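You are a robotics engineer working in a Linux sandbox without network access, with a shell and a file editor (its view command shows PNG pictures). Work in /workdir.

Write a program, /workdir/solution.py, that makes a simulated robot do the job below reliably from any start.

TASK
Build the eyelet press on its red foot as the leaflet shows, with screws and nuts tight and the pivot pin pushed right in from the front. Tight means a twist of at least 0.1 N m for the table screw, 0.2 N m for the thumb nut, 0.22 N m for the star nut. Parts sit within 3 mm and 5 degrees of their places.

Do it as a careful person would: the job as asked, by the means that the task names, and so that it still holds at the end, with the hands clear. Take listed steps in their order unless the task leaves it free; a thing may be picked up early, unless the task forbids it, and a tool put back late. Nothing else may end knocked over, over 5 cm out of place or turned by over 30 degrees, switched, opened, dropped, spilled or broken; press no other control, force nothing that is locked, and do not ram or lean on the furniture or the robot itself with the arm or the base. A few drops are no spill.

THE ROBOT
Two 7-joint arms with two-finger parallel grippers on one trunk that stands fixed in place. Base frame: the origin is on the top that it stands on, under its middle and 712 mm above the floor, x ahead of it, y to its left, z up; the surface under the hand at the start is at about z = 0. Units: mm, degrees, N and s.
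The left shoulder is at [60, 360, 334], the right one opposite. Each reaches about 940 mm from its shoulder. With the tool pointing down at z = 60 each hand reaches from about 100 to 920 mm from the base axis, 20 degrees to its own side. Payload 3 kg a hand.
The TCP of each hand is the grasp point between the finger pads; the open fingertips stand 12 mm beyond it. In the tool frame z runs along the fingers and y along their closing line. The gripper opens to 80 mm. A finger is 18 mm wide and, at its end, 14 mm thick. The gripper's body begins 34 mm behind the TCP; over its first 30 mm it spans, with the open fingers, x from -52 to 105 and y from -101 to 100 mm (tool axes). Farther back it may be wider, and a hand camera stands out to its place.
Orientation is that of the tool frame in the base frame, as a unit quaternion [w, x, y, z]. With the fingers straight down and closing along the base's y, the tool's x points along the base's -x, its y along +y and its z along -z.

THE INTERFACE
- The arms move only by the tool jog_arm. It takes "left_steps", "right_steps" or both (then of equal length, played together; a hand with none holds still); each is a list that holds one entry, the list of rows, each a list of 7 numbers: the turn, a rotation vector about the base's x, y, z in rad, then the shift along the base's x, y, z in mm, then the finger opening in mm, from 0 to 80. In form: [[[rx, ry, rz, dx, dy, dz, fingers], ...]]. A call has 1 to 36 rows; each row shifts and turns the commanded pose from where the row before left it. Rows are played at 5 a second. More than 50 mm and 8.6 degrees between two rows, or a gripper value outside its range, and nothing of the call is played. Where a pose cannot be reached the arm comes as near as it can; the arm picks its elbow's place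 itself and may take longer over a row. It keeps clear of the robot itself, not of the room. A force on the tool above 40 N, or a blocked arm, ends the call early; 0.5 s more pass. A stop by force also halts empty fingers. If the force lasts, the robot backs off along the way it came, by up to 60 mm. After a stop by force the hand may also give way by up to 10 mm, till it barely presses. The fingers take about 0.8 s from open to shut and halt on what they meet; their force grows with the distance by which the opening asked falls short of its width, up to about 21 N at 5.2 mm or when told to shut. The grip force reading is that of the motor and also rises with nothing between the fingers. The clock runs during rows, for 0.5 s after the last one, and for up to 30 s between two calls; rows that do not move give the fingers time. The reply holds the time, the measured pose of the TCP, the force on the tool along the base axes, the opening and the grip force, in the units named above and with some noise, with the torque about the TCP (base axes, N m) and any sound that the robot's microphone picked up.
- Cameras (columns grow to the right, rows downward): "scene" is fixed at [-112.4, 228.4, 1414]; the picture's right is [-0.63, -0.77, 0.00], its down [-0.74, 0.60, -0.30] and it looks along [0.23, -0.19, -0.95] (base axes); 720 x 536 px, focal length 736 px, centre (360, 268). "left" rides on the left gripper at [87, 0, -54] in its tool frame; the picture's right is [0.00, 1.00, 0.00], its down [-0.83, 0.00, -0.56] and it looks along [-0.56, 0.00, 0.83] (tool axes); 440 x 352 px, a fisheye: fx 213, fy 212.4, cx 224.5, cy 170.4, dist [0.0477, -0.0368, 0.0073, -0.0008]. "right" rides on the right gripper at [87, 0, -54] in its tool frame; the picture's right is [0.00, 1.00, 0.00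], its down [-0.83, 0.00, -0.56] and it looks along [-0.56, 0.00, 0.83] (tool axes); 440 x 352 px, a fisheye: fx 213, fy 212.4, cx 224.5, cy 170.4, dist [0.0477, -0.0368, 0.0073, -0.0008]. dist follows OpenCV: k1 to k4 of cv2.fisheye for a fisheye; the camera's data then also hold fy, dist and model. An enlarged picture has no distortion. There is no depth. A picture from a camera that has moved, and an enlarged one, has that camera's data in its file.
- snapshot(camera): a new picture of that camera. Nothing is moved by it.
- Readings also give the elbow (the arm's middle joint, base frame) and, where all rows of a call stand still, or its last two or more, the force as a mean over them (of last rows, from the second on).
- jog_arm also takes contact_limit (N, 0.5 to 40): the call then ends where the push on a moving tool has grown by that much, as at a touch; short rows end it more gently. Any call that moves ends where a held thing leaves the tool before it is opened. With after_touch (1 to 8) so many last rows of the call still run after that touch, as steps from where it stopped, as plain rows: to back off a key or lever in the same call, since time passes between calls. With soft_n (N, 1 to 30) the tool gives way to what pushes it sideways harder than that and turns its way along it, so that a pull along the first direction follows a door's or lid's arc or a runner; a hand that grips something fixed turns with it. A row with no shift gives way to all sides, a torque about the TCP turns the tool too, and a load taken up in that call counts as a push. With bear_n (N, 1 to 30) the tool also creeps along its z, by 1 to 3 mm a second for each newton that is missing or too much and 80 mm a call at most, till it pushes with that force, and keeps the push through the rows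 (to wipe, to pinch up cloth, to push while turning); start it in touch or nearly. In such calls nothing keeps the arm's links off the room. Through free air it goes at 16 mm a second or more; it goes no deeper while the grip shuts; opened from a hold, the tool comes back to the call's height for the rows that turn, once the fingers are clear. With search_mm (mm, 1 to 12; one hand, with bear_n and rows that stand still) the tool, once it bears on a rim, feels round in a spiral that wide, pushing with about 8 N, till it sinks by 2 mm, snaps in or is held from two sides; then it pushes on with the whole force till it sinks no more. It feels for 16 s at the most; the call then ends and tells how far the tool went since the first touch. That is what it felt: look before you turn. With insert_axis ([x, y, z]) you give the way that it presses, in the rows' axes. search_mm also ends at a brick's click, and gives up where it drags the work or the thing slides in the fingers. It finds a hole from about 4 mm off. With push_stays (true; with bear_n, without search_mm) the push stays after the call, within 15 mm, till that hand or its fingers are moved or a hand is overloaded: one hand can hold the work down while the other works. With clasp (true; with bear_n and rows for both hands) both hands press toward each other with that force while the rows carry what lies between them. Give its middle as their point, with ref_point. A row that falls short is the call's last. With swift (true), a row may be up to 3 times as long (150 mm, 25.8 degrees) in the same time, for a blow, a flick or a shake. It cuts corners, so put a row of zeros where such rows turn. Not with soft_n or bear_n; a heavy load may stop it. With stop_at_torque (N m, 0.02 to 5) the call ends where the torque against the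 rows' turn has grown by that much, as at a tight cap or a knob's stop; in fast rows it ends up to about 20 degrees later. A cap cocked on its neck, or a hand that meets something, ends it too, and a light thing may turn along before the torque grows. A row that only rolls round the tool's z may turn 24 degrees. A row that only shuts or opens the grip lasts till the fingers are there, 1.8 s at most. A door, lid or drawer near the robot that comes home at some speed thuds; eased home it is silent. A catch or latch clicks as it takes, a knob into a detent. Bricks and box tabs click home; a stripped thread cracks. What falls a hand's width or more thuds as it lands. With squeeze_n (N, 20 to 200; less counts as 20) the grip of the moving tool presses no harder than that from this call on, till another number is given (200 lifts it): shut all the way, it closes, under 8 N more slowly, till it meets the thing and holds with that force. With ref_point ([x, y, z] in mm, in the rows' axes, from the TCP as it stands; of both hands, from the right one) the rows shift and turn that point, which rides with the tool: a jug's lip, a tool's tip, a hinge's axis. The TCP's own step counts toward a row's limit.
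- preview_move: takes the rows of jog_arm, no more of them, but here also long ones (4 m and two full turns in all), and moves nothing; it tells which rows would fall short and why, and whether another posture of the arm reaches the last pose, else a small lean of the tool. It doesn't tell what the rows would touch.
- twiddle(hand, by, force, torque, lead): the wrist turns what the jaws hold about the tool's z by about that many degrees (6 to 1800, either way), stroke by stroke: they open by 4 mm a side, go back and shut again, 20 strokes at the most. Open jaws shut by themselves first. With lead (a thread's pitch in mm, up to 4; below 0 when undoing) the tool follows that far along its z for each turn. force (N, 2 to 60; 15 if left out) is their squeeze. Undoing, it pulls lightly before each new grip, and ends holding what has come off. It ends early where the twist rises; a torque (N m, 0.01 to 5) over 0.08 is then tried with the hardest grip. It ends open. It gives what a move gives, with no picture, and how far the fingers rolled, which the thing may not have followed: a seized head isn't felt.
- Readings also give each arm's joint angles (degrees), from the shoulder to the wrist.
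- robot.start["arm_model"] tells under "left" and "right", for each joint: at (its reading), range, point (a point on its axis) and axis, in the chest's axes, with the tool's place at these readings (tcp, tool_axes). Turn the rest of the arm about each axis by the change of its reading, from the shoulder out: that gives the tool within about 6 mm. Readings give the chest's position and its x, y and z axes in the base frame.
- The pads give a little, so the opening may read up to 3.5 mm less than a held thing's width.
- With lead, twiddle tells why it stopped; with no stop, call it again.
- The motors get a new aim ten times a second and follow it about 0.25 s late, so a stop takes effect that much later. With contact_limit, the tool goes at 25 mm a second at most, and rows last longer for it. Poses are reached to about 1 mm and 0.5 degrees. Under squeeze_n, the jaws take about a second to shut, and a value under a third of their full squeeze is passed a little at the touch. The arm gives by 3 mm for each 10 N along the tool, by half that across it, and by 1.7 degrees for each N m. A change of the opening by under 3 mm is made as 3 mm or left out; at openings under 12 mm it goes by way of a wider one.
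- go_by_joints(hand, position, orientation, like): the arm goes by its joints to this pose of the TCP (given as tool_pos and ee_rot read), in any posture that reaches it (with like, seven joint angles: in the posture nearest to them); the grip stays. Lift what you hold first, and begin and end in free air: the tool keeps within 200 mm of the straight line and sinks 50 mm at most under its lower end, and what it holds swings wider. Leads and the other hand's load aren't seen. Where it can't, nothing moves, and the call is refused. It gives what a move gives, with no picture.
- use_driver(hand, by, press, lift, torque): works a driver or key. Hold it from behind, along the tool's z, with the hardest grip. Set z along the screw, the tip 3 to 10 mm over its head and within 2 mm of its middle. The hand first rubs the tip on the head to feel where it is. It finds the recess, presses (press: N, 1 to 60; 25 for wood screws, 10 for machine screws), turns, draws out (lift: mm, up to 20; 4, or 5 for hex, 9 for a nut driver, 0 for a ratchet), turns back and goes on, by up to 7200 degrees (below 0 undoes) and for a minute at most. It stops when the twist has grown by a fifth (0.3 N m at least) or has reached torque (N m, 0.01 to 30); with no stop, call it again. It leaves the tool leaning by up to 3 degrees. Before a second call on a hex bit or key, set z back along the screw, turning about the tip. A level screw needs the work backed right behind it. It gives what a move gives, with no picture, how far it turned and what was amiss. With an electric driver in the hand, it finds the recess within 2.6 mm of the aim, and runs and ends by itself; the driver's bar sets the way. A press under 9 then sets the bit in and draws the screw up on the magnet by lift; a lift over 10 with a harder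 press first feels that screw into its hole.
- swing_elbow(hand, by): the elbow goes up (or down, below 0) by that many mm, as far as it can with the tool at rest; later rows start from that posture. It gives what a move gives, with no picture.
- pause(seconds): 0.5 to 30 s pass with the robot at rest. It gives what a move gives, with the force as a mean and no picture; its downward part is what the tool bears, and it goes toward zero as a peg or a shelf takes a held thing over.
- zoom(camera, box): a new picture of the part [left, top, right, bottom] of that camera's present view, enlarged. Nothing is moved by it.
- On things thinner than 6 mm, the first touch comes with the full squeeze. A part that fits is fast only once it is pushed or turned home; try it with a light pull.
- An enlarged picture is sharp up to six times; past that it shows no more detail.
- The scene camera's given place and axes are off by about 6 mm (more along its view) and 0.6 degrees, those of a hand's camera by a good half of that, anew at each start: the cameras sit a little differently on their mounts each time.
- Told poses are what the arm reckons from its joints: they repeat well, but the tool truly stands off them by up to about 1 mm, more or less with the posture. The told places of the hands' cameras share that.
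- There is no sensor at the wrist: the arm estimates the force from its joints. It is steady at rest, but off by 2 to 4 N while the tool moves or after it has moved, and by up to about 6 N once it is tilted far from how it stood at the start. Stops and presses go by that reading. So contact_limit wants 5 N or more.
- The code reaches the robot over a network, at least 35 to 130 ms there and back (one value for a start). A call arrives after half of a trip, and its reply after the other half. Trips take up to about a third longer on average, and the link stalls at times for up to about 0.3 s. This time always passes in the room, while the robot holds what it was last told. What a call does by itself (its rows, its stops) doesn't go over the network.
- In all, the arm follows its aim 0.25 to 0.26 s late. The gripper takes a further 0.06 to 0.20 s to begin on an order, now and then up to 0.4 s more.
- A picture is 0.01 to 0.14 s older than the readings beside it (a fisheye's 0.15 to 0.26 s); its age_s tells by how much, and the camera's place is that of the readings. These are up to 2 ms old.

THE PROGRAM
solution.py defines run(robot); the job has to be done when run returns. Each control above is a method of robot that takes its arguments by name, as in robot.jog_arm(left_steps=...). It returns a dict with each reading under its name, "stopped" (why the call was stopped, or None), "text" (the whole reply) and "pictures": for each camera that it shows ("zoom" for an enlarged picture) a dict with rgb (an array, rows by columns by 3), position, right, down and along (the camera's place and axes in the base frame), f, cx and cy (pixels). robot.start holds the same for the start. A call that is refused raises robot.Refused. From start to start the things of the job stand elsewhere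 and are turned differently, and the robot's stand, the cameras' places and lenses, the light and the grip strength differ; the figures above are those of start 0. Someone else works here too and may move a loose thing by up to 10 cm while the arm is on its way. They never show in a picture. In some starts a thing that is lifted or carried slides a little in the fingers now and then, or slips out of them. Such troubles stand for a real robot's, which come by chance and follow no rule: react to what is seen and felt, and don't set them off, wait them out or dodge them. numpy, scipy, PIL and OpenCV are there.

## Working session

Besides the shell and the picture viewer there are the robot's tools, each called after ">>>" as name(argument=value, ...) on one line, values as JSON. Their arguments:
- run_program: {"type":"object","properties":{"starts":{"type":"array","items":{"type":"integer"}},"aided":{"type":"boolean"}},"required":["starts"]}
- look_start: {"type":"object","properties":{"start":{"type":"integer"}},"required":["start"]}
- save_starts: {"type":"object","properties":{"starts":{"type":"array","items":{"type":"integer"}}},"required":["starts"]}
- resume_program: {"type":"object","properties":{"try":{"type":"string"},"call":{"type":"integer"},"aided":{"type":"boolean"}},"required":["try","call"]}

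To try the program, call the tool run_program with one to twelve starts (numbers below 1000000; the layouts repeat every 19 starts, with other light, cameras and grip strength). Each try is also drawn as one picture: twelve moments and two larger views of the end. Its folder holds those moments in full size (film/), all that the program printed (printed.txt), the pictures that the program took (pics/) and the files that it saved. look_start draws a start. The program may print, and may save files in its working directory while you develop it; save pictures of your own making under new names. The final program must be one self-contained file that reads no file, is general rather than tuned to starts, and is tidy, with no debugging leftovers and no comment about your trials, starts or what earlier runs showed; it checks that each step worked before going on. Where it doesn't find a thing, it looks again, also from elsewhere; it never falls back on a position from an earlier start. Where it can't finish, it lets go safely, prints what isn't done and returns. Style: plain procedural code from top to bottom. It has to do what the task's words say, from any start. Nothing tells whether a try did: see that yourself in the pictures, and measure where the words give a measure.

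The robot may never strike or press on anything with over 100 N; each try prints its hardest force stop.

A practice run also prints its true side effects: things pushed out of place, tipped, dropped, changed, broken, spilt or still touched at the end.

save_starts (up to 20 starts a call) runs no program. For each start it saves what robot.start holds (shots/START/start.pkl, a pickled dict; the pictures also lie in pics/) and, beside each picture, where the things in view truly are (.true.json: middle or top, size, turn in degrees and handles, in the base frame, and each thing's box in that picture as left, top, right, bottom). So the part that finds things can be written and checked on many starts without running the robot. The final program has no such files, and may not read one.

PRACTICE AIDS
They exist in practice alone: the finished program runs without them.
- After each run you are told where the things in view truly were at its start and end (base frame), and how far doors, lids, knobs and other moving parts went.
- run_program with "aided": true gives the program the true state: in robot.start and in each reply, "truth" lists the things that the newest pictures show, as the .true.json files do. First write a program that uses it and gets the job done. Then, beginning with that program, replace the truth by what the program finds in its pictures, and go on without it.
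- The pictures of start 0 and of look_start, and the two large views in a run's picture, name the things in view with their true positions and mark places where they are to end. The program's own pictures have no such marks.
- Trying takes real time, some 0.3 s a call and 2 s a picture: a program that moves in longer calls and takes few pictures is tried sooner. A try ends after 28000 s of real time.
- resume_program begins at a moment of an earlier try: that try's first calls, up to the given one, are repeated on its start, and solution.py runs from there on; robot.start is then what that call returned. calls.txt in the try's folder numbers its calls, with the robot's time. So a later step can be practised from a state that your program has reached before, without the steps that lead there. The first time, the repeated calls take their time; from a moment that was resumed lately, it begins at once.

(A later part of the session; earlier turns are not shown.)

```bash
cd /workdir; cat dev/body.py dev/io.py dev/plan.py
```

```text
def hand_boxes(opening):
    """The left half of a hand as boxes (low and high corners) in the tool frame: three of a finger, then the rest."""
    y = opening / 2
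    return np.array([[[-10, y, -8], [10, y + 14, 12]], [[-10.5, y, -18], [10.5, y + 21, -8]],
                     [[-10.5, y, -34], [10.5, y + 27, -18]], [[-21, -102, -100], [21, 102, -33.3]],
                     [[-52, -17, -80], [-20, 17, -44]], [[20, -7, -100], [64, 7, -76]], [[64, -7, -95], [78, 7, -69]],
                     [[75, -15, -85], [107, 15, -47]], [[-44, -44, -160], [44, 44, -100]]])


def hand_balls(opening):
    y = opening / 2
    return np.array([*[[0, side * (y + 8), 2, 15] for side in (1, -1)], *[[0, side * (y + 13), -20, 20] for side in (1, -1)],
                     *[[0, place, height, 29] for place in (-82, -50, -17, 17, 50, 82) for height in (-53, -82)],
                     [-36, 0, -62, 28], [50, 0, -86, 20], [91, 0, -66, 28], [0, 0, -125, 52]])


def carry_balls(poses, balls):
    placed = np.tile(np.asarray(balls, float), (len(poses), 1, 1))
    placed[..., :3] = placed[..., :3] @ poses[:, :3, :3].transpose(0, 2, 1) + poses[:, None, :3, 3]
    return placed


def arm_balls(hand, joints):
    """Tool poses, and balls (x, y, z, radius) that cover the links from the shoulder to the wrist."""
    poses, s = forward(hand, joints)
    shoulder, z = SHOULDER[hand] + 0 * s['top'], poses[:, :3, 2]
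    balls = [(shoulder + way * s['axis2'], 66) for way in (-68, 0, 68)]
    balls += [(shoulder + way * s['upper'], 64) for way in (70, 140, 210, 270)]
    balls += [(s['elbow'] + way * s['axis4'], 64) for way in (-52, 0, 52)]
    balls += [(s['root'] + way * s['fore'] + aside * s['axis6'], radius) for way, aside, radius in
              ((60, 0, 64), (125, 5, 62), (190, 35, 56), (255, 66, 46), (320, 76, 46), (384, 76, 56), (384, 0, 58))]
    balls += [(s['knuckle'] + way * z, 54) for way in (-35, 10, 55)]
    return poses, np.stack([np.c_[centre, np.full(len(z), radius)] for centre, radius in balls], 1)


STAND = np.array([*[[19 - .222 * z, 0, z, 28] for z in range(130, 800, 30)], *[[-130, y, 860, 90] for y in (-50, 50)],
                  [0, 0, 8, 46], [0, 0, 55, 36], *[[x, 0, 100, 36] for x in (-100, -65, -30, 5)], [45, 0, 100, 26],
                  *[[60 + x, side * 360, z, radius] for side in (1, -1) for x, z, radius in
                    ((0, 30, 80), (-70, 45, 94), (0, 110, 68), (0, 180, 66), (0, 250, 68))]])


def robot_balls(hand, joints, opening=80):
    poses, links = arm_balls(hand, joints)
    return np.r_[links[0], carry_balls(poses, hand_balls(opening))[0]]
FLIP = np.diag([-1., 1, -1, 1])
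STILL = [0.] * 6


def ask(control, **arguments):
    reply = getattr(state['robot'], control)(**arguments)
    state['reading'].update(reply)
    return reply


def read(hand, what):
    return np.array(state['reading'][f'{hand}_{what}'], float)


def tool(hand):
    pose = np.eye(4)
    pose[:3, :3] = Rotation.from_quat(np.roll(read(hand, 'ee_rot'), -1)).as_matrix()
    pose[:3, 3] = read(hand, 'tool_pos')
    return pose


def raised(pose, height):
    return frame((0, 0, height)) @ pose


def difference(pose, target):
    """The turn (rad) and shift from one pose to another, as in a row."""
    return np.r_[Rotation.from_matrix(target[:3, :3] @ pose[:3, :3].T).as_rotvec(), target[:3, 3] - pose[:3, 3]]


def jog(hand, rows, **options):
    """Plays rows; those without an opening keep the last one. Gives the reason of a stop, if any."""
    full = []
    for row in rows:
        state['opening'][hand] = row[6] if len(row) > 6 else state['opening'][hand]
        full.append([float(value) for value in (*row[:6], state['opening'][hand])])
    for first in range(0, len(full), 36):
        stopped = ask('jog_arm', **{hand + '_steps': [full[first:first + 36]]}, **options)['stopped']
        if stopped:
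            return stopped
    return None


def glide(hand, target, step=25., rest=0, **options):
    """Moves the tool along a straight line."""
    change = difference(tool(hand), target)
    count = int(np.ceil(max(np.linalg.norm(change[3:]) / step, np.linalg.norm(change[:3]) / .12, 1)))
    return jog(hand, [change / count] * count + [STILL] * rest, **options)


def line_up(hand, target, within=.25):
    """Corrects the tool's pose in free air till it is at the target."""
    for _ in range(6):
        miss = difference(tool(hand), target)
        if np.linalg.norm(miss[3:] * [1, 1, .5]) < within and np.linalg.norm(miss[:3]) < .004:
            return
        if glide(hand, target, 4, rest=2, contact_limit=8):
            raise Trouble('the hand met something while lining up')


def set_fingers(hand, opening):
    if opening != state['opening'][hand]:
        jog(hand, [[*STILL, opening]] * 3)
BACK_WALL, SIDE_WALL_FROM_FAN, LEAST_SIDE_ROOM = 695., 440., 590.


def model_of(name):
    return MODELS[name.rstrip('12')]


def points_of(things):
    return np.concatenate([np.zeros((0, 3))] + [carry(pose, model_of(name)['skin']) for name, pose in things.items()])


def thinned(points, gap):
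    return points[np.unique(np.round(points / gap) @ [1, 1e3, 1e6], return_index=True)[1]]


def surroundings(things, others, floor=0.):
    """What an arm keeps clear of: things, walls, a level below it, the stand and the given balls of the other arm."""
    side = state['things']['fan'][1, 3] + SIDE_WALL_FROM_FAN if 'fan' in state['things'] else LEAST_SIDE_ROOM
    points = points_of(things)
    return dict(points=points, tree=cKDTree(np.r_[thinned(points, 6), [[0, 0, -1e3]]], leafsize=32), side=side,
                floor=floor, others=np.r_[STAND, others])


def other_arm(hand):
    return robot_balls(OTHER[hand], read(OTHER[hand], 'joint angles'))


def ball_gaps(these, those):
    """Least gap between each row's balls and the others."""
    squares = (dot(these[..., :3], these[..., :3])[..., None] + dot(those[..., :3], those[..., :3])[..., None, :]
               - 2 * these[..., :3] @ np.swapaxes(those[..., :3], -1, -2))
    return (np.sqrt(np.maximum(squares, 0)) - these[..., 3:] - those[..., None, :, 3]).min((-1, -2))


def room_gaps(balls, around):
    x, y, z, radius = np.moveaxis(balls, -1, 0)
    nearest = around['tree'].query(balls[..., :3], distance_upper_bound=105)[0]
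    return (np.min([nearest, BACK_WALL - x, around['side'] - y, z - around['floor']], axis=0) - radius).min(-1)


def clearance(hand, joints, around, carried=None):
    """The free space round the arm in each posture; the hand and its load count if their balls are given."""
    poses, links = arm_balls(hand, joints)
    grip = carry_balls(poses, hand_balls(60) if carried is None else carried)
    outer = np.concatenate([links[:, 7:], grip], 1)
    counted = links[:, 7:] if carried is None else outer
    return np.min([room_gaps(counted, around), ball_gaps(counted, around['others']),
                   ball_gaps(outer[:, 9:], links[:, :6]), np.full(len(poses), 40)], axis=0)


def load_balls(name, hold):
    points = thinned(carry(hold, model_of(name)['skin']), 12)
    return np.c_[points, np.full(len(points), 8)]


def carried_balls(hand):
    balls = hand_balls(float(read(hand, 'width')))
    return np.r_[balls, load_balls(*state['held'][hand])] if hand in state['held'] else balls


def hand_gap(pose, opening, balls):
    """The free space between the hand and the balls or the top; what lies under the fingertips doesn't count."""
    boxes = hand_boxes(opening)
    heights = pose[2, 3] + (boxes * [pose[2, 0], -abs(pose[2, 1]), pose[2, 2]]).min(1).sum(1)
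    local = (balls[:, :3] - pose[:3, 3]) @ pose[:3, :3]
    near = (np.abs(local - [25, 0, -70]) - balls[:, 3:] < [100, 120, 105]).all(1)
    near &= balls[:, 2] + balls[:, 3] > min(heights[0] - .5, heights[1:].min() - 6)
    local, radii = local[near], balls[near, 3]
    local[:, 1] = np.abs(local[:, 1])
    gap = min(15., heights[3:].min()) if heights.min() > .5 else 0.
    for low, high in boxes if len(local) else ():
        outside = np.maximum(np.maximum(low - local, local - high), 0)
        gap = min(gap, (np.sqrt(dot(outside, outside)) - radii).min())
    return gap


def awkwardness(hand, joints):
    level = np.abs(forward(hand, joints)[1]['axis4'][:, 2])
    return 12 * level ** 2 + (joints[:, 2] / 60) ** 2 + (np.maximum(0, 22 - joint_room(joints)) / 6) ** 2


def posture_for(hand, poses, around, carried=None, near=None):
    """The cost and the joint angles (at the first pose) of the best posture that follows the poses freely."""
    chain = inverse(hand, poses[0])
    if not len(chain):
        return np.inf, None
    cost = awkwardness(hand, chain) + (0 if near is None else np.abs(chain - near).max(1) / 60)
    keep = np.argsort(cost)[:24:2]
    first = chain = chain[keep]
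    cost, gap = cost[keep], clearance(hand, first, around, carried)
    worst = np.zeros(len(first))
    for pose in poses[1:]:
        options = inverse(hand, pose)
        if not len(options):
            return np.inf, None
        jumps = np.linalg.norm(chain[:, None] - options, axis=2)
        chain = options[jumps.argmin(1)]
        worst = np.maximum(worst, awkwardness(hand, chain) + np.maximum(0, jumps.min(1) - 50) / 5)
        gap = np.minimum(gap, clearance(hand, chain, around))
    cost = np.where(gap > 10, cost + worst + ((40 - gap) / 12) ** 2, np.inf)
    return cost.min(), first[cost.argmin()]


def route(hand, goal, around):
    """Postures from the present one to the goal with free straight ways between them."""
    start, carried, chance = read(hand, 'joint angles'), carried_balls(hand), state['chance']
    ends = clearance(hand, np.array([start, goal]), around, carried)
    nodes = np.array([start, goal])
    for spread in (0, 10, 20, 35, 50):
        extra = start + chance.uniform(-.1, 1.1, (8 * spread, 1)).clip(0, 1) * (goal - start)
        extra = extra + spread * (chance.normal(size=extra.shape) * [1, .6, .6, .8, .6, .8, 1] - [0, .5, 0, .3, 0, 0, 0])
        extra = extra[joint_room(extra) > 6]
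        if len(extra):
            nodes = np.r_[nodes[:2], extra[clearance(hand, extra, around, carried) > 32]]
        lengths = np.linalg.norm((nodes[:, None] - nodes) * [1, 1, 1, 1, .5, .5, .3], axis=2) + 15
        free = set()
        for _ in range(120):
            before = dijkstra(lengths, indices=1, return_predecessors=True)[1]
            if before[0] < 0:
                break
            order = [0]
            while order[-1] != 1:
                order.append(before[order[-1]])
            for a, b in zip(order, order[1:]):
                if (a, b) not in free:
                    way = between(nodes[a], nodes[b], 4)
                    need = np.min([np.full(len(way), 22), *[gap - 3 + .3 * np.linalg.norm(way - end, axis=1)
                                                           for gap, end in zip(ends, (start, goal))]], axis=0)
                    if (clearance(hand, way, around, carried) < need).any():
                        lengths[a, b] = lengths[b, a] = 0
                        break
                    free.add((a, b))
            else:
                return nodes[order[1:]]
    raise Trouble(f'no free way for the {hand} arm')


def travel(hand, goal, floor=100.):
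    """Takes the arm through free air to a posture."""
    around = surroundings(state['things'], other_arm(hand), floor)
    for attempt in range(4):
        try:
            for stop in route(hand, goal, around):
                start = read(hand, 'joint angles')
                count = int(np.ceil((np.abs(stop - start) / [45, 45, 50, 50, 70, 70, 150]).max() * (1 + attempt)))
                for joints in np.linspace(start, stop, count + 1)[1:]:
                    pose = forward(hand, joints)[0][0]
                    turn = np.roll(Rotation.from_matrix(pose[:3, :3]).as_quat(), 1)
                    if ask('go_by_joints', hand=hand, position=pose[:3, 3].tolist(), orientation=turn.tolist(),
                           like=joints.tolist())['stopped']:
                        raise Trouble(f'the {hand} arm was stopped on its way')
            return
        except state['robot'].Refused:
            continue
    raise Trouble(f'the {hand} arm refuses to move')


def rests(hand):
    """Postures in which an arm waits, high and folded."""
    around = surroundings(state['things'], np.zeros((0, 4)))
    options = np.array([[-turn, -30, 0, 115, 0, 95, 0] for turn in (45, 80, 0, -30)], float)
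    return options[clearance(hand, options, around, hand_balls(80)) > 30]
```

```bash
cd /workdir; cat dev/find.py dev/survey.py
```

```text
CORNERS = unit(np.array([[x, y, z] for x in (-1, 0, 1) for y in (-1, 0, 1) for z in (-1, 0, 1) if 0 < x * x + y * y + z * z < 3.]))


def robot_solids(camera):
    """The planes and bounding balls of the robot's parts, as things that hide."""
    balls, planes = [STAND], []
    for hand in HANDS:
        opening = float(read(hand, 'width'))
        balls.append(robot_balls(hand, read(hand, 'joint angles'), opening)[:17 if hand == camera else None])
    balls = np.concatenate(balls)
    planes = np.dstack([np.tile(CORNERS, (len(balls), 1, 1)), -balls[:, :3] @ CORNERS.T - balls[:, 3:]])
    if camera in HANDS:
        boxes = hand_boxes(float(read(camera, 'width')))
        for low, high in np.r_[boxes[:4], boxes[:3] * [1, -1, 1]]:
            middle, half = (low + high) / 2, np.abs(high - low) / 2 + .7
            planes = np.r_[planes, [np.c_[CORNERS, -CORNERS @ middle - np.abs(CORNERS) @ half] @ inv(tool(camera))]]
            balls = np.r_[balls, [[*carry(tool(camera), middle), np.linalg.norm(half)]]]
    return planes, balls


def look(camera, point, radius):
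    """An enlarged picture of a point's surroundings, or None if the camera doesn't have it in view."""
    lens = state['lens'][camera]
    local = carry(inv((tool(camera) if camera in HANDS else np.eye(4)) @ lens['place'] @ state['mount'][camera]), point)
    off = np.arctan2(np.hypot(*local[:2]), local[2])
    if off > 1.2:
        return None
    if lens.get('model') == 'fisheye':
        bent, distance = off * (1 + np.dot(lens['dist'], off ** np.arange(2, 9, 2))), np.linalg.norm(local)
    else:
        bent, distance = np.tan(off), local[2]
    pixel = lens['f'] * bent * unit(local[:2]) + [lens['cx'], lens['cy']]
    size, half = np.array(lens['rgb'].shape[1::-1]), lens['f'] * min(.8, radius / distance)
    if (pixel < 8 - .5 * half).any() or (pixel > size - 8 + .5 * half).any():
        return None
    box = np.r_[np.maximum(pixel - half, 0), np.minimum(pixel + half, size)]
    try:
        view = make_view(camera, ask('zoom', camera=camera, box=box.tolist())['pictures']['zoom'])
    except state['robot'].Refused:
        return None
    return dict(view, aim=np.array(point, float), robot=robot_solids(camera))


def all_things():
    return {**state['things'], **{name: tool(hand) @ hold for hand, (name, hold) in state['held'].items()}}


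def screened(view, name, pose, things):
    """The view, with the solids that may hide this thing in it."""
    planes, balls = ([part] for part in view['robot'])
    for other, place in things.items():
        if other != name:
            planes.append(model_of(other)['planes'] @ inv(place))
            balls.append(carry_balls(place[None], model_of(other)['balls'])[0])
    planes, balls, eye = np.concatenate(planes), np.concatenate(balls), eye_of(view)
    own = ball_round(carry(pose, model_of(name)['skin']))
    sight, offsets = own[:3] - eye[:3, 3], balls[:, :3] - eye[:3, 3]
    share = np.clip(offsets @ sight / (sight @ sight), 0, 1)
    near = np.linalg.norm(offsets - share[:, None] * sight, axis=1) < balls[:, 3] + share * own[3]
    near &= (balls[:, 2] < 700) | (np.linalg.norm(offsets, axis=1) > balls[:, 3] + 70)
    return dict(view, blockers=planes[near] @ eye)


def settle(name, pose, views, spread, reaches, slack=0., things=None, about=None):
    """Fits a thing's pose to the views; gives it with its score and how much of the thing was in sight.

    The spread is (sideways, height, tilt, yaw), or six numbers in the frame about; slack is that of each camera place.
    """
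    views = [screened(view, name, pose, all_things() if things is None else things) for view in views]
    middle = frame(ball_round(carry(pose, model_of(name)['skin']))[:3]) if about is None else about
    spread = np.array(spread)[[0, 0, 1, 2, 2, 3]] if about is None else spread
    stops = np.unique([np.round(view['told'][:3, 3]) for view in views], axis=0, return_inverse=True)[1].ravel()
    cameras = [inv(eye_of(view)) for view in views]

    def places(x):
        moved = middle @ nudge(x[:6]) @ inv(middle) @ pose
        return moved, [nudge([*x[6 + 3 * stop:9 + 3 * stop], 0, 0, 0]) @ moved for stop in stops]
    x = fit(model_of(name), views, lambda x: [camera @ place for camera, place in zip(cameras, places(x)[1])],
            np.r_[spread, np.full(3 * stops.max() + 3, slack + .01)], reaches)
    moved, seen = places(x)
    score, share = np.array([evidence(name, place, view) for place, view in zip(seen, views)]).T
    weight = np.where(share > .2, share ** 2, 0)
    return moved, score @ weight / (weight.sum() + .05), weight.sum()


def best_views(pose, views, name):
    """From each camera place, the picture that has the thing nearest its middle."""
    middle, chosen = ball_round(carry(pose, model_of(name)['skin']))[:3], {}
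    for view in sorted(views, key=lambda view: -np.linalg.norm(view['aim'] - middle)):
        pixel = project(view, carry(inv(eye_of(view)), middle))
        if (pixel > 0).all() and (pixel < view['size']).all():
            chosen[tuple(np.round(view['told'][:3, 3]))] = view
    return list(chosen.values())


def overlap(name, pose, things):
    """Whether the thing would lie inside one of the others."""
    for other, place in things.items():
        for a, b, relative in ((name, other, inv(place) @ pose), (other, name, inv(pose) @ place)):
            planes = model_of(b)['planes']
            inside = ((planes[..., :3] @ carry(relative, model_of(a)['patch']).T + planes[..., 3:]).max(1) < 1).any(0)
            if other not in (name, 'tray') and inside.mean() > .4:
                return True
    return False


def find(names, views, half, poses=UPRIGHT, step=2., slack=1.5):
    """Searches the views for the named things and notes those that it finds. Gives the names of the others."""
    wanted = [(name, *resting) for name in names for resting in poses.get(name.rstrip('12'), [])]
    guesses = sorted([(*guess, view) for view in views for guess in suggest(view, half, wanted, step)], key=lambda g: -g[0])
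    known = {name: pose for name, pose in all_things().items() if name not in names}
    rated = []
    for name in names:
        spread, checked, tried = (2 * step, 4, 2 if name in ('lever', 'driver') else .01, 4), [], []
        for _, _, pose, view in [guess for guess in guesses if guess[1] == name][:40]:
            if pose[0, 3] < BACK_WALL and not overlap(name, pose, known):
                pose, score, sight = settle(name, pose, [view], (step, .1, .01, 3), (5, 3), 0, known)
                checked.append((score * min(1, 2 * sight), pose))
        for _, pose in sorted(checked, key=lambda entry: -entry[0]):
            seen = best_views(pose, views, name)
            if seen and len(tried) < 4 and not any(alike(pose, other, 12, 20) for other in tried):
                tried.append(pose)
                pose, score, sight = settle(name, pose, seen, spread, (10, 6, 4, 2), slack, known)
                rated.append((score * (.9 + .1 * min(sight, 2)), name, pose))
    missing = list(names)
    for score, name, pose in sorted(rated, key=lambda entry: -entry[0]):
        if name in missing and score > SURE.get(name, .4) and not overlap(name, pose, known):
            state['things'][name] = known[name] = pose
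            missing.remove(name)
    state['rated'] = rated
    return missing


def alike(pose, other, distance, angle):
    change = difference(pose, other)
    return np.linalg.norm(change[3:]) < distance and np.degrees(np.linalg.norm(change[:3])) < angle
LOOSE = ['tray', 'driver', 'table', 'anvil', 'guide', 'thumb', 'tube', 'arm', 'spring', 'collar', 'star', 'lever']
TRAY_PLACES = dict(screw1=frame((-73.2, 52, 8)), screw2=frame((-30, 52, 8)), ram=frame((72.1, 52, 8)), pin=frame((69.75, -56, 20)))
CELLS = [np.array([x, y, 0.]) for x in (110, 330, 550) for y in range(-770, 700, 220)]
HIGH = 425.


def begin(robot):
    state.update(robot=robot, reading=dict(robot.start), things={}, held={}, lens={}, mount={}, homes={}, placed=[], failed=[], width={},
                 opening=dict(left=80., right=80.), chance=np.random.default_rng(0))
    for camera in (*HANDS, 'scene'):
        picture = ask('snapshot', camera=camera)['pictures'][camera]
        place = inv(tool(camera) if camera in HANDS else np.eye(4)) @ camera_pose(picture)
        state['lens'][camera], state['mount'][camera] = dict(picture, place=place), np.eye(4)
    for hand in HANDS:
        glide(hand, raised(tool(hand), 520 - tool(hand)[2, 3]))


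def visit(hand, pose, floor=100.):
    """Takes the tool to a pose in free air, if it can get there."""
    around = surroundings(state['things'], other_arm(hand), floor)
    joints = posture_for(hand, [pose], around, carried_balls(hand), read(hand, 'joint angles'))[1]
    if joints is None or clearance(hand, joints[None], around, carried_balls(hand))[0] < 15:
        return False
    travel(hand, joints, floor)
    jog(hand, [STILL] * 2)
    return True


def park(hand, floor=100.):
    options = rests(hand)
    if np.abs(options - read(hand, 'joint angles')).max(1).min() > 12:
        travel(hand, options[0], floor)


def overview(camera):
    """Pictures of the top from where the camera is: close ones for the parts and wide ones for the tall things."""
    eye = ((tool(camera) if camera in HANDS else np.eye(4)) @ state['lens'][camera]['place'])[:3, 3]
    close = [look(camera, cell, 185) for cell in CELLS if np.linalg.norm((cell - eye)[:2]) < .8 * eye[2]]
    wide = [look(camera, (480, y, 130), 400) for y in (-150, 300)]
    return [view for view in close if view], [view for view in wide if view]


def survey(turn=0):
    """Pictures of the whole top from high above; each turn takes them from other places."""
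    floor = 100. if 'fan' in state['things'] and 'leaflet' in state['things'] else HIGH
    taken = []
    for hand in HANDS:
        park(hand, floor)
    taken.append(overview('scene'))
    for hand, places in (('left', (290, 20)), ('right', (-190, -480))):
        for y in places:
            x, tilt = ((340, 20), (250, 12), (430, 28))[turn % 3]
            if visit(hand, frame((x, y + (0, -90, 90)[turn % 3], 520), 0, tilt) @ FLIP, floor):
                taken.append(overview(hand))
        park(hand, floor)
    return sum((close for close, _ in taken), []), sum((wide for _, wide in taken), [])


def calibrate(camera, views, loose):
    """Fits the camera's mount, and within the given looseness the foot's place, to pictures of the foot."""
    foot, mount, sightings = state['things']['foot'], state['mount'][camera], []
    for view in views:
        middle = dict(view, aim=carry(foot, (50, 0, 0)))
        guesses = suggest(middle, 36, [('foot', LEVEL, yaw_of(foot) + np.array([-2, 0, 2]))], 1.5)
        if guesses:
            pose, score, _ = settle('foot', max(guesses, key=lambda guess: guess[0])[2], [view], (4, 6, .6, 3), (12, 8, 5, 3))
            if score > .3:
                sightings.append((screened(view, 'foot', pose, all_things()), inv(eye_of(view)) @ pose))
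    if len(sightings) < .6 * len(views) or not sightings:
        return False
    views = [view for view, _ in sightings]
    spread = np.r_[6, 6, 8, .6, .6, .6, loose, loose, loose / 3]

    def placed(x):
        return [inv(view['told'] @ mount @ nudge(x[:6])) @ foot @ nudge([x[6], x[7], 0, 0, 0, x[8]]) for view in views]

    def misses(x):
        marks = [[0, -40, 20], [0, 40, 20], [117, 0, 20], [117, 0, 100]]
        return np.r_[np.ravel([carry(a, marks) - carry(b, marks) for a, (_, b) in zip(placed(x), sightings)]), x / spread]
    x = least_squares(misses, np.zeros(9), loss='soft_l1').x
    x += fit(MODELS['foot'], views, lambda more: placed(x + more), spread / 2, (8, 5, 4, 3, 2, 2))
    state['mount'][camera], state['things']['foot'] = mount @ nudge(x[:6]), foot @ nudge([x[6], x[7], 0, 0, 0, x[8]])
    return True


def calibrate_hand(hand):
    park(OTHER[hand])
    views, foot = [], state['things']['foot']
    for turn, height in ((0, 170), (90, 250), (180, 170), (270, 250)):
        for more, higher in ((0, 0), (30, 0), (-30, 0), (0, 90), (45, 90), (-45, 90)):
            if visit(hand, foot @ frame((40, -10, height + higher), turn + more) @ FLIP):
                views += [look(hand, carry(foot, (x, 0, 20)), 75) for x in (0, 100)]
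                break
    views = [view for view in views if view]
    if len(views) < 4 or not calibrate(hand, views, 8):
        raise Trouble(f'the {hand} camera could not be set by the foot')


def take_stock():
    """Finds everything on the top and sets the cameras by the foot."""
    close, wide, missing = [], [], ['foot', 'leaflet', 'fan']
    for turn in range(3):
        if missing:
            more_close, more_wide = survey(turn)
            close, wide = close + more_close, wide + more_wide
            missing = (find([name for name in missing if name == 'foot'], more_close, 120, slack=7)
                       + find([name for name in missing if name != 'foot'], wide, 330, step=6, slack=7))
    if missing:
        raise Trouble('not found: ' + ', '.join(missing))
    state['things']['foot'][2, 3] = 0
    for hand in HANDS:
        calibrate_hand(hand)
    if not calibrate('scene', best_views(state['things']['foot'], [view for view in close if view['camera'] == 'scene'], 'foot'), .01):
        close = [view for view in close if view['camera'] != 'scene']
    for name in ('leaflet', 'fan'):
        state['things'][name] = settle(name, state['things'][name], wide, (10, .1, .01, 3), (8, 5, 3, 2), 1.5)[0]
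    missing = find(LOOSE, close, 120)
    for turn in (1, 2):
        if missing:
            missing = find(missing, survey(turn)[0], 120)
    if missing:
        raise Trouble('not found: ' + ', '.join(missing))
    for name in LOOSE:
        heights = np.array([resting[2, 3] for resting, _ in UPRIGHT[name]])
        state['things'][name][2, 3] = heights[np.abs(heights - state['things'][name][2, 3]).argmin()]
    state['things'].update({name: state['things']['tray'] @ place for name, place in TRAY_PLACES.items()})
```

```bash
cd /workdir; cat dev/grasp.py dev/handle.py
```

```text
ANY_WAY, FOUR_WAYS, TWO_WAYS, CROSSWAYS = range(0, 360, 15), (0, 90, 180, 270), (0, 180), (90, 270)
# The turns about z that leave a thing the same.
SAME = dict(table=TWO_WAYS, tube=FOUR_WAYS, star=range(0, 360, 60),
            **dict.fromkeys(('screw', 'anvil', 'thumb', 'spring', 'collar', 'ram'), ANY_WAY))
# Where a thing is gripped: x, height of the fingertips, yaws, width, drawback.
GRIPS = dict(table=[(0, 1.5, (0,), 54, 0), (18, 1.5, TWO_WAYS, 54, 9)], screw=[(0, 15, (0,), 11, 0)],
             anvil=[(0, 21.5, (0,), 20, 0)], thumb=[(0, 8.5, (0,), 25.8, 0)], tube=[(0, 46, (0,), 32, 0)],
             guide=[(0, 1.5, TWO_WAYS, 48, 0), (-8, 1.5, TWO_WAYS, 48, 1), (0, 1.5, CROSSWAYS, 36, 2)],
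             arm=[(50, 58, (180,), 25.4, 0), (50, 58, (0,), 25.4, 3), (100, 6, TWO_WAYS, 34, 14), (10, 6, TWO_WAYS, 34, 16)],
             spring=[(0, 10, (0,), 22.6, 0)], collar=[(0, 1.2, (0,), 32, 0)], ram=[(0, 80, (0,), 22, 0)],
             star=[(0, 6, (0,), 34, 0), (0, 6, (30,), 38, 3)], pin=[(-13, -10, (0,), 19, 0)],
             lever=[(-60, -6, (0,), 11.8, 2), (-60, -6, (180,), 11.8, 0), (-36, -6, TWO_WAYS, 11.8, 4),
                    (-100, -6, TWO_WAYS, 17.6, 12), (-2, 1, TWO_WAYS, 11.8, 12)],
             driver=[(-20, -11, TWO_WAYS, 26.5, 0), (-65, -11, TWO_WAYS, 34, 6)])
TILTS = {0: 0, 15: 4, -15: 5, 30: 8, -30: 10, 45: 14, -45: 18}
PLAY = 12.
UP = np.array([0, 0, 1.])


def kind(name):
    return name.rstrip('12')


def grips_of(name):
    """Rows of drawback, the tool's pose in the thing's frame, and width; the best first."""
    rows = []
    for x, tips, yaws, width, drawback in GRIPS[kind(name)]:
        for tilt, cost in TILTS.items():
            height = tips + 12 * np.cos(np.radians(tilt)) + 10 * abs(np.sin(np.radians(tilt)))
            poses = [frame((x, 0, height), yaw, tilt) @ FLIP for yaw in (TWO_WAYS if name == 'pin' else yaws)]
            rows += [(drawback + cost, frame(yaw=90 * (name == 'pin')) @ pose, width) for pose in poses]
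    return sorted(rows, key=lambda row: row[0])


def equals(name, pose):
    """Rows of a cost and a pose in which the thing is as good as in this one."""
    return [(0, pose @ frame(yaw=yaw)) for yaw in SAME.get(kind(name), (0,))]


def takeable(name, pose, width):
    """Like equals, with the poses into which the closing fingers would rock the lever."""
    rolls = (6, -6, 12, -12) if name == 'lever' and width < 15 else ()
    return equals(name, pose) + [(abs(roll), pose @ frame(roll=roll)) for roll in rolls]


def scenes_for(hand, things):
    """For each posture in which the other arm may wait: a cost, that posture, and the surroundings; the best first."""
    around, waits = surroundings(things, np.zeros((0, 4))), rests(OTHER[hand])
    there = np.abs(waits - read(OTHER[hand], 'joint angles')).max(1) < 10
    costs = np.where(there, 0, 8 if hand in state['held'] else 2 * (there.any() | (np.arange(len(waits)) > 0)))
    return [(costs[index], waits[index], dict(around, others=np.r_[STAND, robot_balls(OTHER[hand], waits[index])]))
            for index in np.argsort(costs)]


def tightness(gap):
    return (max(0, 11 - gap) / 3) ** 2 if gap > 2 else np.inf


def ways_out(hand, pose, rise, opening, load, solids, around):
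    """Rows of a cost and the poses of a bend and of an end from which the arm can travel."""
    bend, found = raised(pose, rise), []
    slants = [-pose[:3, 2], *[unit(np.r_[side, height]) for height in (1.5, .4) for side in disc(2, sides=8)]]
    for direction in [UP, *slants]:
        poses = np.array([frame(direction * way) @ bend for way in range(0, 300, 20)])
        balls = carry_balls(poses, np.r_[hand_balls(opening), load])
        free = np.minimum(room_gaps(balls, dict(around, floor=100.)), ball_gaps(balls, around['others']))
        last = np.minimum(free, 24).argmax()
        if free[last] > 16 and (last < 1 or room_gaps(balls[1:last + 1, -len(load):], around).min() > -3):
            gap = min(hand_gap(step, opening, solids) for step in poses[:last + 1])
            found.append((tightness(gap - 2) + 3 * (direction is not UP) + last / 10, bend, poses[last]))
            if direction is UP and gap > 12 and len(inverse(hand, poses[last])) > 20:
                break
    return sorted(found, key=lambda row: row[0])


def reach(hand, name, places, grip, width, scenes, moves=(LEVEL,), rise=25., limit=np.inf):
    """The cheapest way to have the gripped thing at one of the places, moved from it by each of the moves."""
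    around, best, options, opening = scenes[0][2], dict(cost=limit), [], width + PLAY
    solids = np.r_[np.c_[around['points'], np.zeros(len(around['points']))], STAND]
    solids = solids[np.linalg.norm((solids[:, :3] - places[0][1][:3, 3])[:, :2], axis=1) < 420]
    load = load_balls(name, inv(grip))
    for cost, place in places:
        poses = [place @ move @ grip for move in moves]
        if poses[0][2, 2] < -.6 and len(inverse(hand, poses[0])):
            way = [*poses, *[raised(poses[0], height) for height in np.arange(rise, 5, -15)]]
            cost += tightness(min(hand_gap(pose, opening, solids) for pose in way))
            cost += 25 * sum(alike(poses[0], pose, 15, 25) for side, pose in state['failed'] if side == hand)
            options.append((cost, place, poses))
    for cost, place, poses in sorted(options, key=lambda option: option[0]):
        for more, wait, around in scenes:
            if cost + more + .5 > best['cost'] or posture_for(hand, poses, around)[0] + cost + more > best['cost']:
                continue
            for detour, bend, top in ways_out(hand, poses[0], rise, opening, load, solids, around):
                if cost + more + detour < best['cost']:
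                    effort, joints = posture_for(hand, [top, frame((top - bend)[:3, 3] / 2) @ bend, bend, *poses], around)
                    if cost + more + detour + effort < best['cost']:
                        best = dict(cost=cost + more + detour + effort, hand=hand, place=place, grip=grip, width=width,
                                    bend=bend, top=top, joints=joints, wait=wait)
    return best if 'hand' in best else None


def plan_move(name, things, goals, moves=(LEVEL,), rise=25., steepest=45, limit=90.):
    """The cheapest way to take the thing so that it can be set down at one of the goals, or None."""
    others = {other: pose for other, pose in things.items() if other != name}
    scenes, best = {hand: scenes_for(hand, others) for hand in HANDS}, None
    own = np.c_[model_of(name)['skin'] + [0, 0, 100], np.zeros(len(model_of(name)['skin']))]
    for drawback, grip, width in grips_of(name):
        if -grip[2, 2] < np.cos(np.radians(steepest + 1)) or hand_gap(raised(grip, 100), width + PLAY, own) < 1.5:
            continue
        for hand in HANDS:
            taking = drawback + 2 < limit and reach(hand, name, takeable(name, things[name], width), grip, width, scenes[hand],
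                                                    rise=40 if name == 'ram' else 25, limit=limit - drawback)
            setting = taking and reach(hand, name, goals, grip, width, scenes[hand], moves, rise, limit - drawback - taking['cost'])
            if setting:
                limit = drawback + taking['cost'] + setting['cost']
                best = dict(taking, total=limit)
    return best


def free_places(name, things):
    """Rows of a cost and a pose on the top with room round it, where both hands reach."""
    resting = UPRIGHT[name][0][0]
    centre = ball_round(carry(resting, model_of(name)['skin']) * [1, 1, 0])
    points = thinned(points_of({other: pose for other, pose in things.items() if other != name}), 8)
    tree = cKDTree(np.r_[points[:, :2], disc(160), carry(things['foot'], oblong(330, 190, 50, corner=60) @ np.eye(2, 3))[:, :2]])
    spots = np.array([[x, y] for x in range(140, 520, 20) for y in range(-420, 421, 20)], float)
    ranges = np.array([np.linalg.norm(spots - SHOULDER[hand][:2], axis=1) for hand in HANDS])
    room = tree.query(spots)[0] - centre[3]
    merit = np.minimum(room, 70) - .4 * np.maximum(0, 300 - ranges.min(0)) - .1 * np.maximum(0, ranges.max(0) - 600)
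    chosen = []
    for index in np.argsort(-merit):
        if len(chosen) < 5 and all(np.linalg.norm(spots[index] - spots[other]) > 70 for other in chosen):
            chosen.append(index)
    return [((70 - merit[index]) / 10, frame((*spots[index], 0), yaw) @ frame(-centre[:3]) @ resting)
            for index in chosen for yaw in range(0, 360, 45)]
CLOSE_REACHES, FINE_REACHES = (16, 10, 6, 4, 3, 2), (6, 4, 3, 2, 2)


def pictures(camera, point, *radii):
    return [view for view in (look(camera, point, radius) for radius in radii) if view]


def regard(camera, name, pose):
    """A close picture of a thing, in a list that is empty if the camera doesn't have it in view."""
    ball = ball_round(carry(pose, model_of(name)['skin']))
    return pictures(camera, ball[:3], max(50, ball[3] + 15))


def confirm(name, views, spread=(2.5, .3, .01, 2)):
    """Sets a thing's pose by the views if they bear it out. Gives None if it isn't in sight."""
    if not views:
        return None
    pose, score, sight = settle(name, state['things'][name], views, spread, CLOSE_REACHES)
    if score > .25 and sight > .1:
        state['things'][name] = pose
        return True
    return False if sight > .3 else None


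def go_to_top(plan):
    hand, other = plan['hand'], OTHER[plan['hand']]
    if np.abs(plan['wait'] - read(other, 'joint angles')).max() > 10:
        try:
            travel(other, plan['wait'])
        except Trouble:
            park(hand)
            travel(other, plan['wait'])
    travel(hand, plan['joints'])
    careful(hand, plan['top'], 2)


def careful(hand, target, rest=0, limit=10):
    """Moves the tool along a straight line on which it should meet nothing."""
    stopped = glide(hand, target, 5, rest, contact_limit=limit)
    if stopped:
        raise Trouble(f'the {hand} hand was stopped: {stopped}')
    if not alike(tool(hand), target, 4, 3):
        raise Trouble(f'the {hand} hand fell short')


def advance(hand, way, distance, limit=7):
    """Moves the tool along a direction till it touches, by that distance at the most."""
    count = int(np.ceil(max(distance, 1) / 3))
    return jog(hand, [[0, 0, 0, *way * distance / count]] * count + [STILL], contact_limit=limit)


def see_hold(hand, views, spread=(1, .7, .5, .3, .5, .5), reaches=CLOSE_REACHES):
    """Sets how the thing sits in the fingers by the views; gives the score."""
    name, hold = state['held'][hand]
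    pose, score, _ = settle(name, tool(hand) @ hold, views, spread, reaches, about=tool(hand))
    state['held'][hand] = name, inv(tool(hand)) @ pose
    return score


def check_hold(hand):
    """Makes sure that the thing is still held, and sees whether it has slid."""
    name, hold = state['held'][hand]
    if abs(read(hand, 'width') - state['width'][hand]) > 4:
        raise Trouble(f'the {name} has left the fingers')
    views = regard(hand, name, tool(hand) @ hold)
    see_hold(hand, views, (2, .5, 3, .3, 6, .5), (24, *CLOSE_REACHES))
    if alike(state['held'][hand][1], hold, 1.5, 2):
        state['held'][hand] = name, hold
    return views


def take(name, plan):
    """Picks the thing up and lifts it to where the arm can travel."""
    hand, before = plan['hand'], state['things'][name]
    set_fingers(hand, plan['width'] + PLAY)
    go_to_top(plan)
    if confirm(name, regard(hand, name, before)) is False:
        raise Trouble(f'the {name} is not where it was')
    careful(hand, state['things'][name] @ inv(before) @ plan['bend'], 2)
    if not confirm(name, regard(hand, name, state['things'][name])):
        raise Trouble(f'the {name} is not where it was')
    shift = state['things'][name] @ inv(before)
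    target = shift @ plan['place'] @ plan['grip']
    line_up(hand, shift @ plan['bend'], .6)
    advance(hand, -UP, tool(hand)[2, 3] - target[2, 3])
    if not alike(tool(hand), target, 2.5, 2):
        raise Trouble(f'the fingers met something at the {name}')
    set_fingers(hand, 0)
    if abs(read(hand, 'width') + 1 - plan['width']) > 3.5:
        raise Trouble(f'the fingers missed the {name}')
    off = inv(tool(hand)) @ target
    state['held'][hand] = name, frame(off[:3, 3] * [1, 0, 1], tilt=np.degrees(off[0, 2])) @ inv(plan['grip'])
    state['width'][hand] = float(read(hand, 'width'))
    see_hold(hand, regard(hand, name, state['things'].pop(name)))
    careful(hand, shift @ plan['bend'], limit=25)
    careful(hand, plan['top'], limit=15)


def bring(hand, goals, moves=(LEVEL,), rise=25.):
    """Carries the held thing to the given height over one of the goals; gives the plan."""
    name, hold = state['held'][hand]
    plan = reach(hand, name, goals, inv(hold), state['width'][hand], scenes_for(hand, state['things']), moves, rise)
    if not plan:
        raise Trouble(f'no way to set the {name} down as it is held')
    go_to_top(plan)
    check_hold(hand)
    careful(hand, plan['bend'] @ hold @ inv(state['held'][hand][1]), 2)
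    return plan


def let_go(hand):
    name, hold = state['held'].pop(hand)
    state['things'][name] = tool(hand) @ hold
    set_fingers(hand, min(80., state['width'][hand] + 1 + PLAY))


def withdraw(plan, name):
    """Takes the open hand away and gives its pictures of the thing from the way."""
    hand = plan['hand']
    careful(hand, raised(tool(hand), plan['bend'][2, 3] - tool(hand)[2, 3]), 2, 15)
    views = regard(hand, name, state['things'][name])
    careful(hand, plan['top'], 2, 15)
    return views + regard(hand, name, state['things'][name])


def set_down(hand, goals):
    """Stands the held thing on the top, at one of the goals."""
    plan, name = bring(hand, goals), state['held'][hand][0]
    advance(hand, -UP, (tool(hand) @ state['held'][hand][1] - plan['place'])[2, 3] + 3, 6)
    let_go(hand)
    state['things'][name][2, 3] = plan['place'][2, 3]
    if confirm(name, withdraw(plan, name)) is False:
        raise Trouble(f'the {name} did not stay where it was put')


def set_aside(name, plan=None):
    goals = free_places(name, state['things'])
    plan = plan or plan_move(name, state['things'], goals)
    if plan:
        take(name, plan)
        set_down(plan['hand'], goals)
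    return bool(plan)


def make_room(name):
    """Moves the thing to a free place or, where it can't be taken, the parts next to it."""
    if name in UPRIGHT and set_aside(name):
        return
    own = cKDTree(points_of({name: state['things'][name]}))
    near = {other: own.query(points_of({other: pose}))[0].min() for other, pose in state['things'].items()
            if other in SEATS and other in UPRIGHT and other != name and other not in state['placed']}
    for count in (1, 2):
        for others in combinations(sorted((other for other in near if near[other] < 110), key=near.get), count):
            rest = {other: pose for other, pose in state['things'].items() if other not in others}
            if plan_move(name, rest, equals(name, rest[name])) and any(set_aside(other) for other in others):
                return
    raise Trouble(f'no way to take the {name}')


def fetch(name, goals, moves=(LEVEL,), rise=25., steepest=45):
    """Takes the thing so that it can be set down at one of the goals; gives the hand."""
    for limit in (36, 90, 90, 90):
        plan = plan_move(name, state['things'], goals, moves, rise, steepest)
        if plan and plan['total'] > limit and name in UPRIGHT:
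            easier = plan_move(name, state['things'], free_places(name, state['things']), limit=plan['total'] - 15)
            if easier and set_aside(name, easier):
                continue
        if plan:
            take(name, plan)
            return plan['hand']
        make_room(name)
    raise Trouble(f'no way to take the {name}')
```

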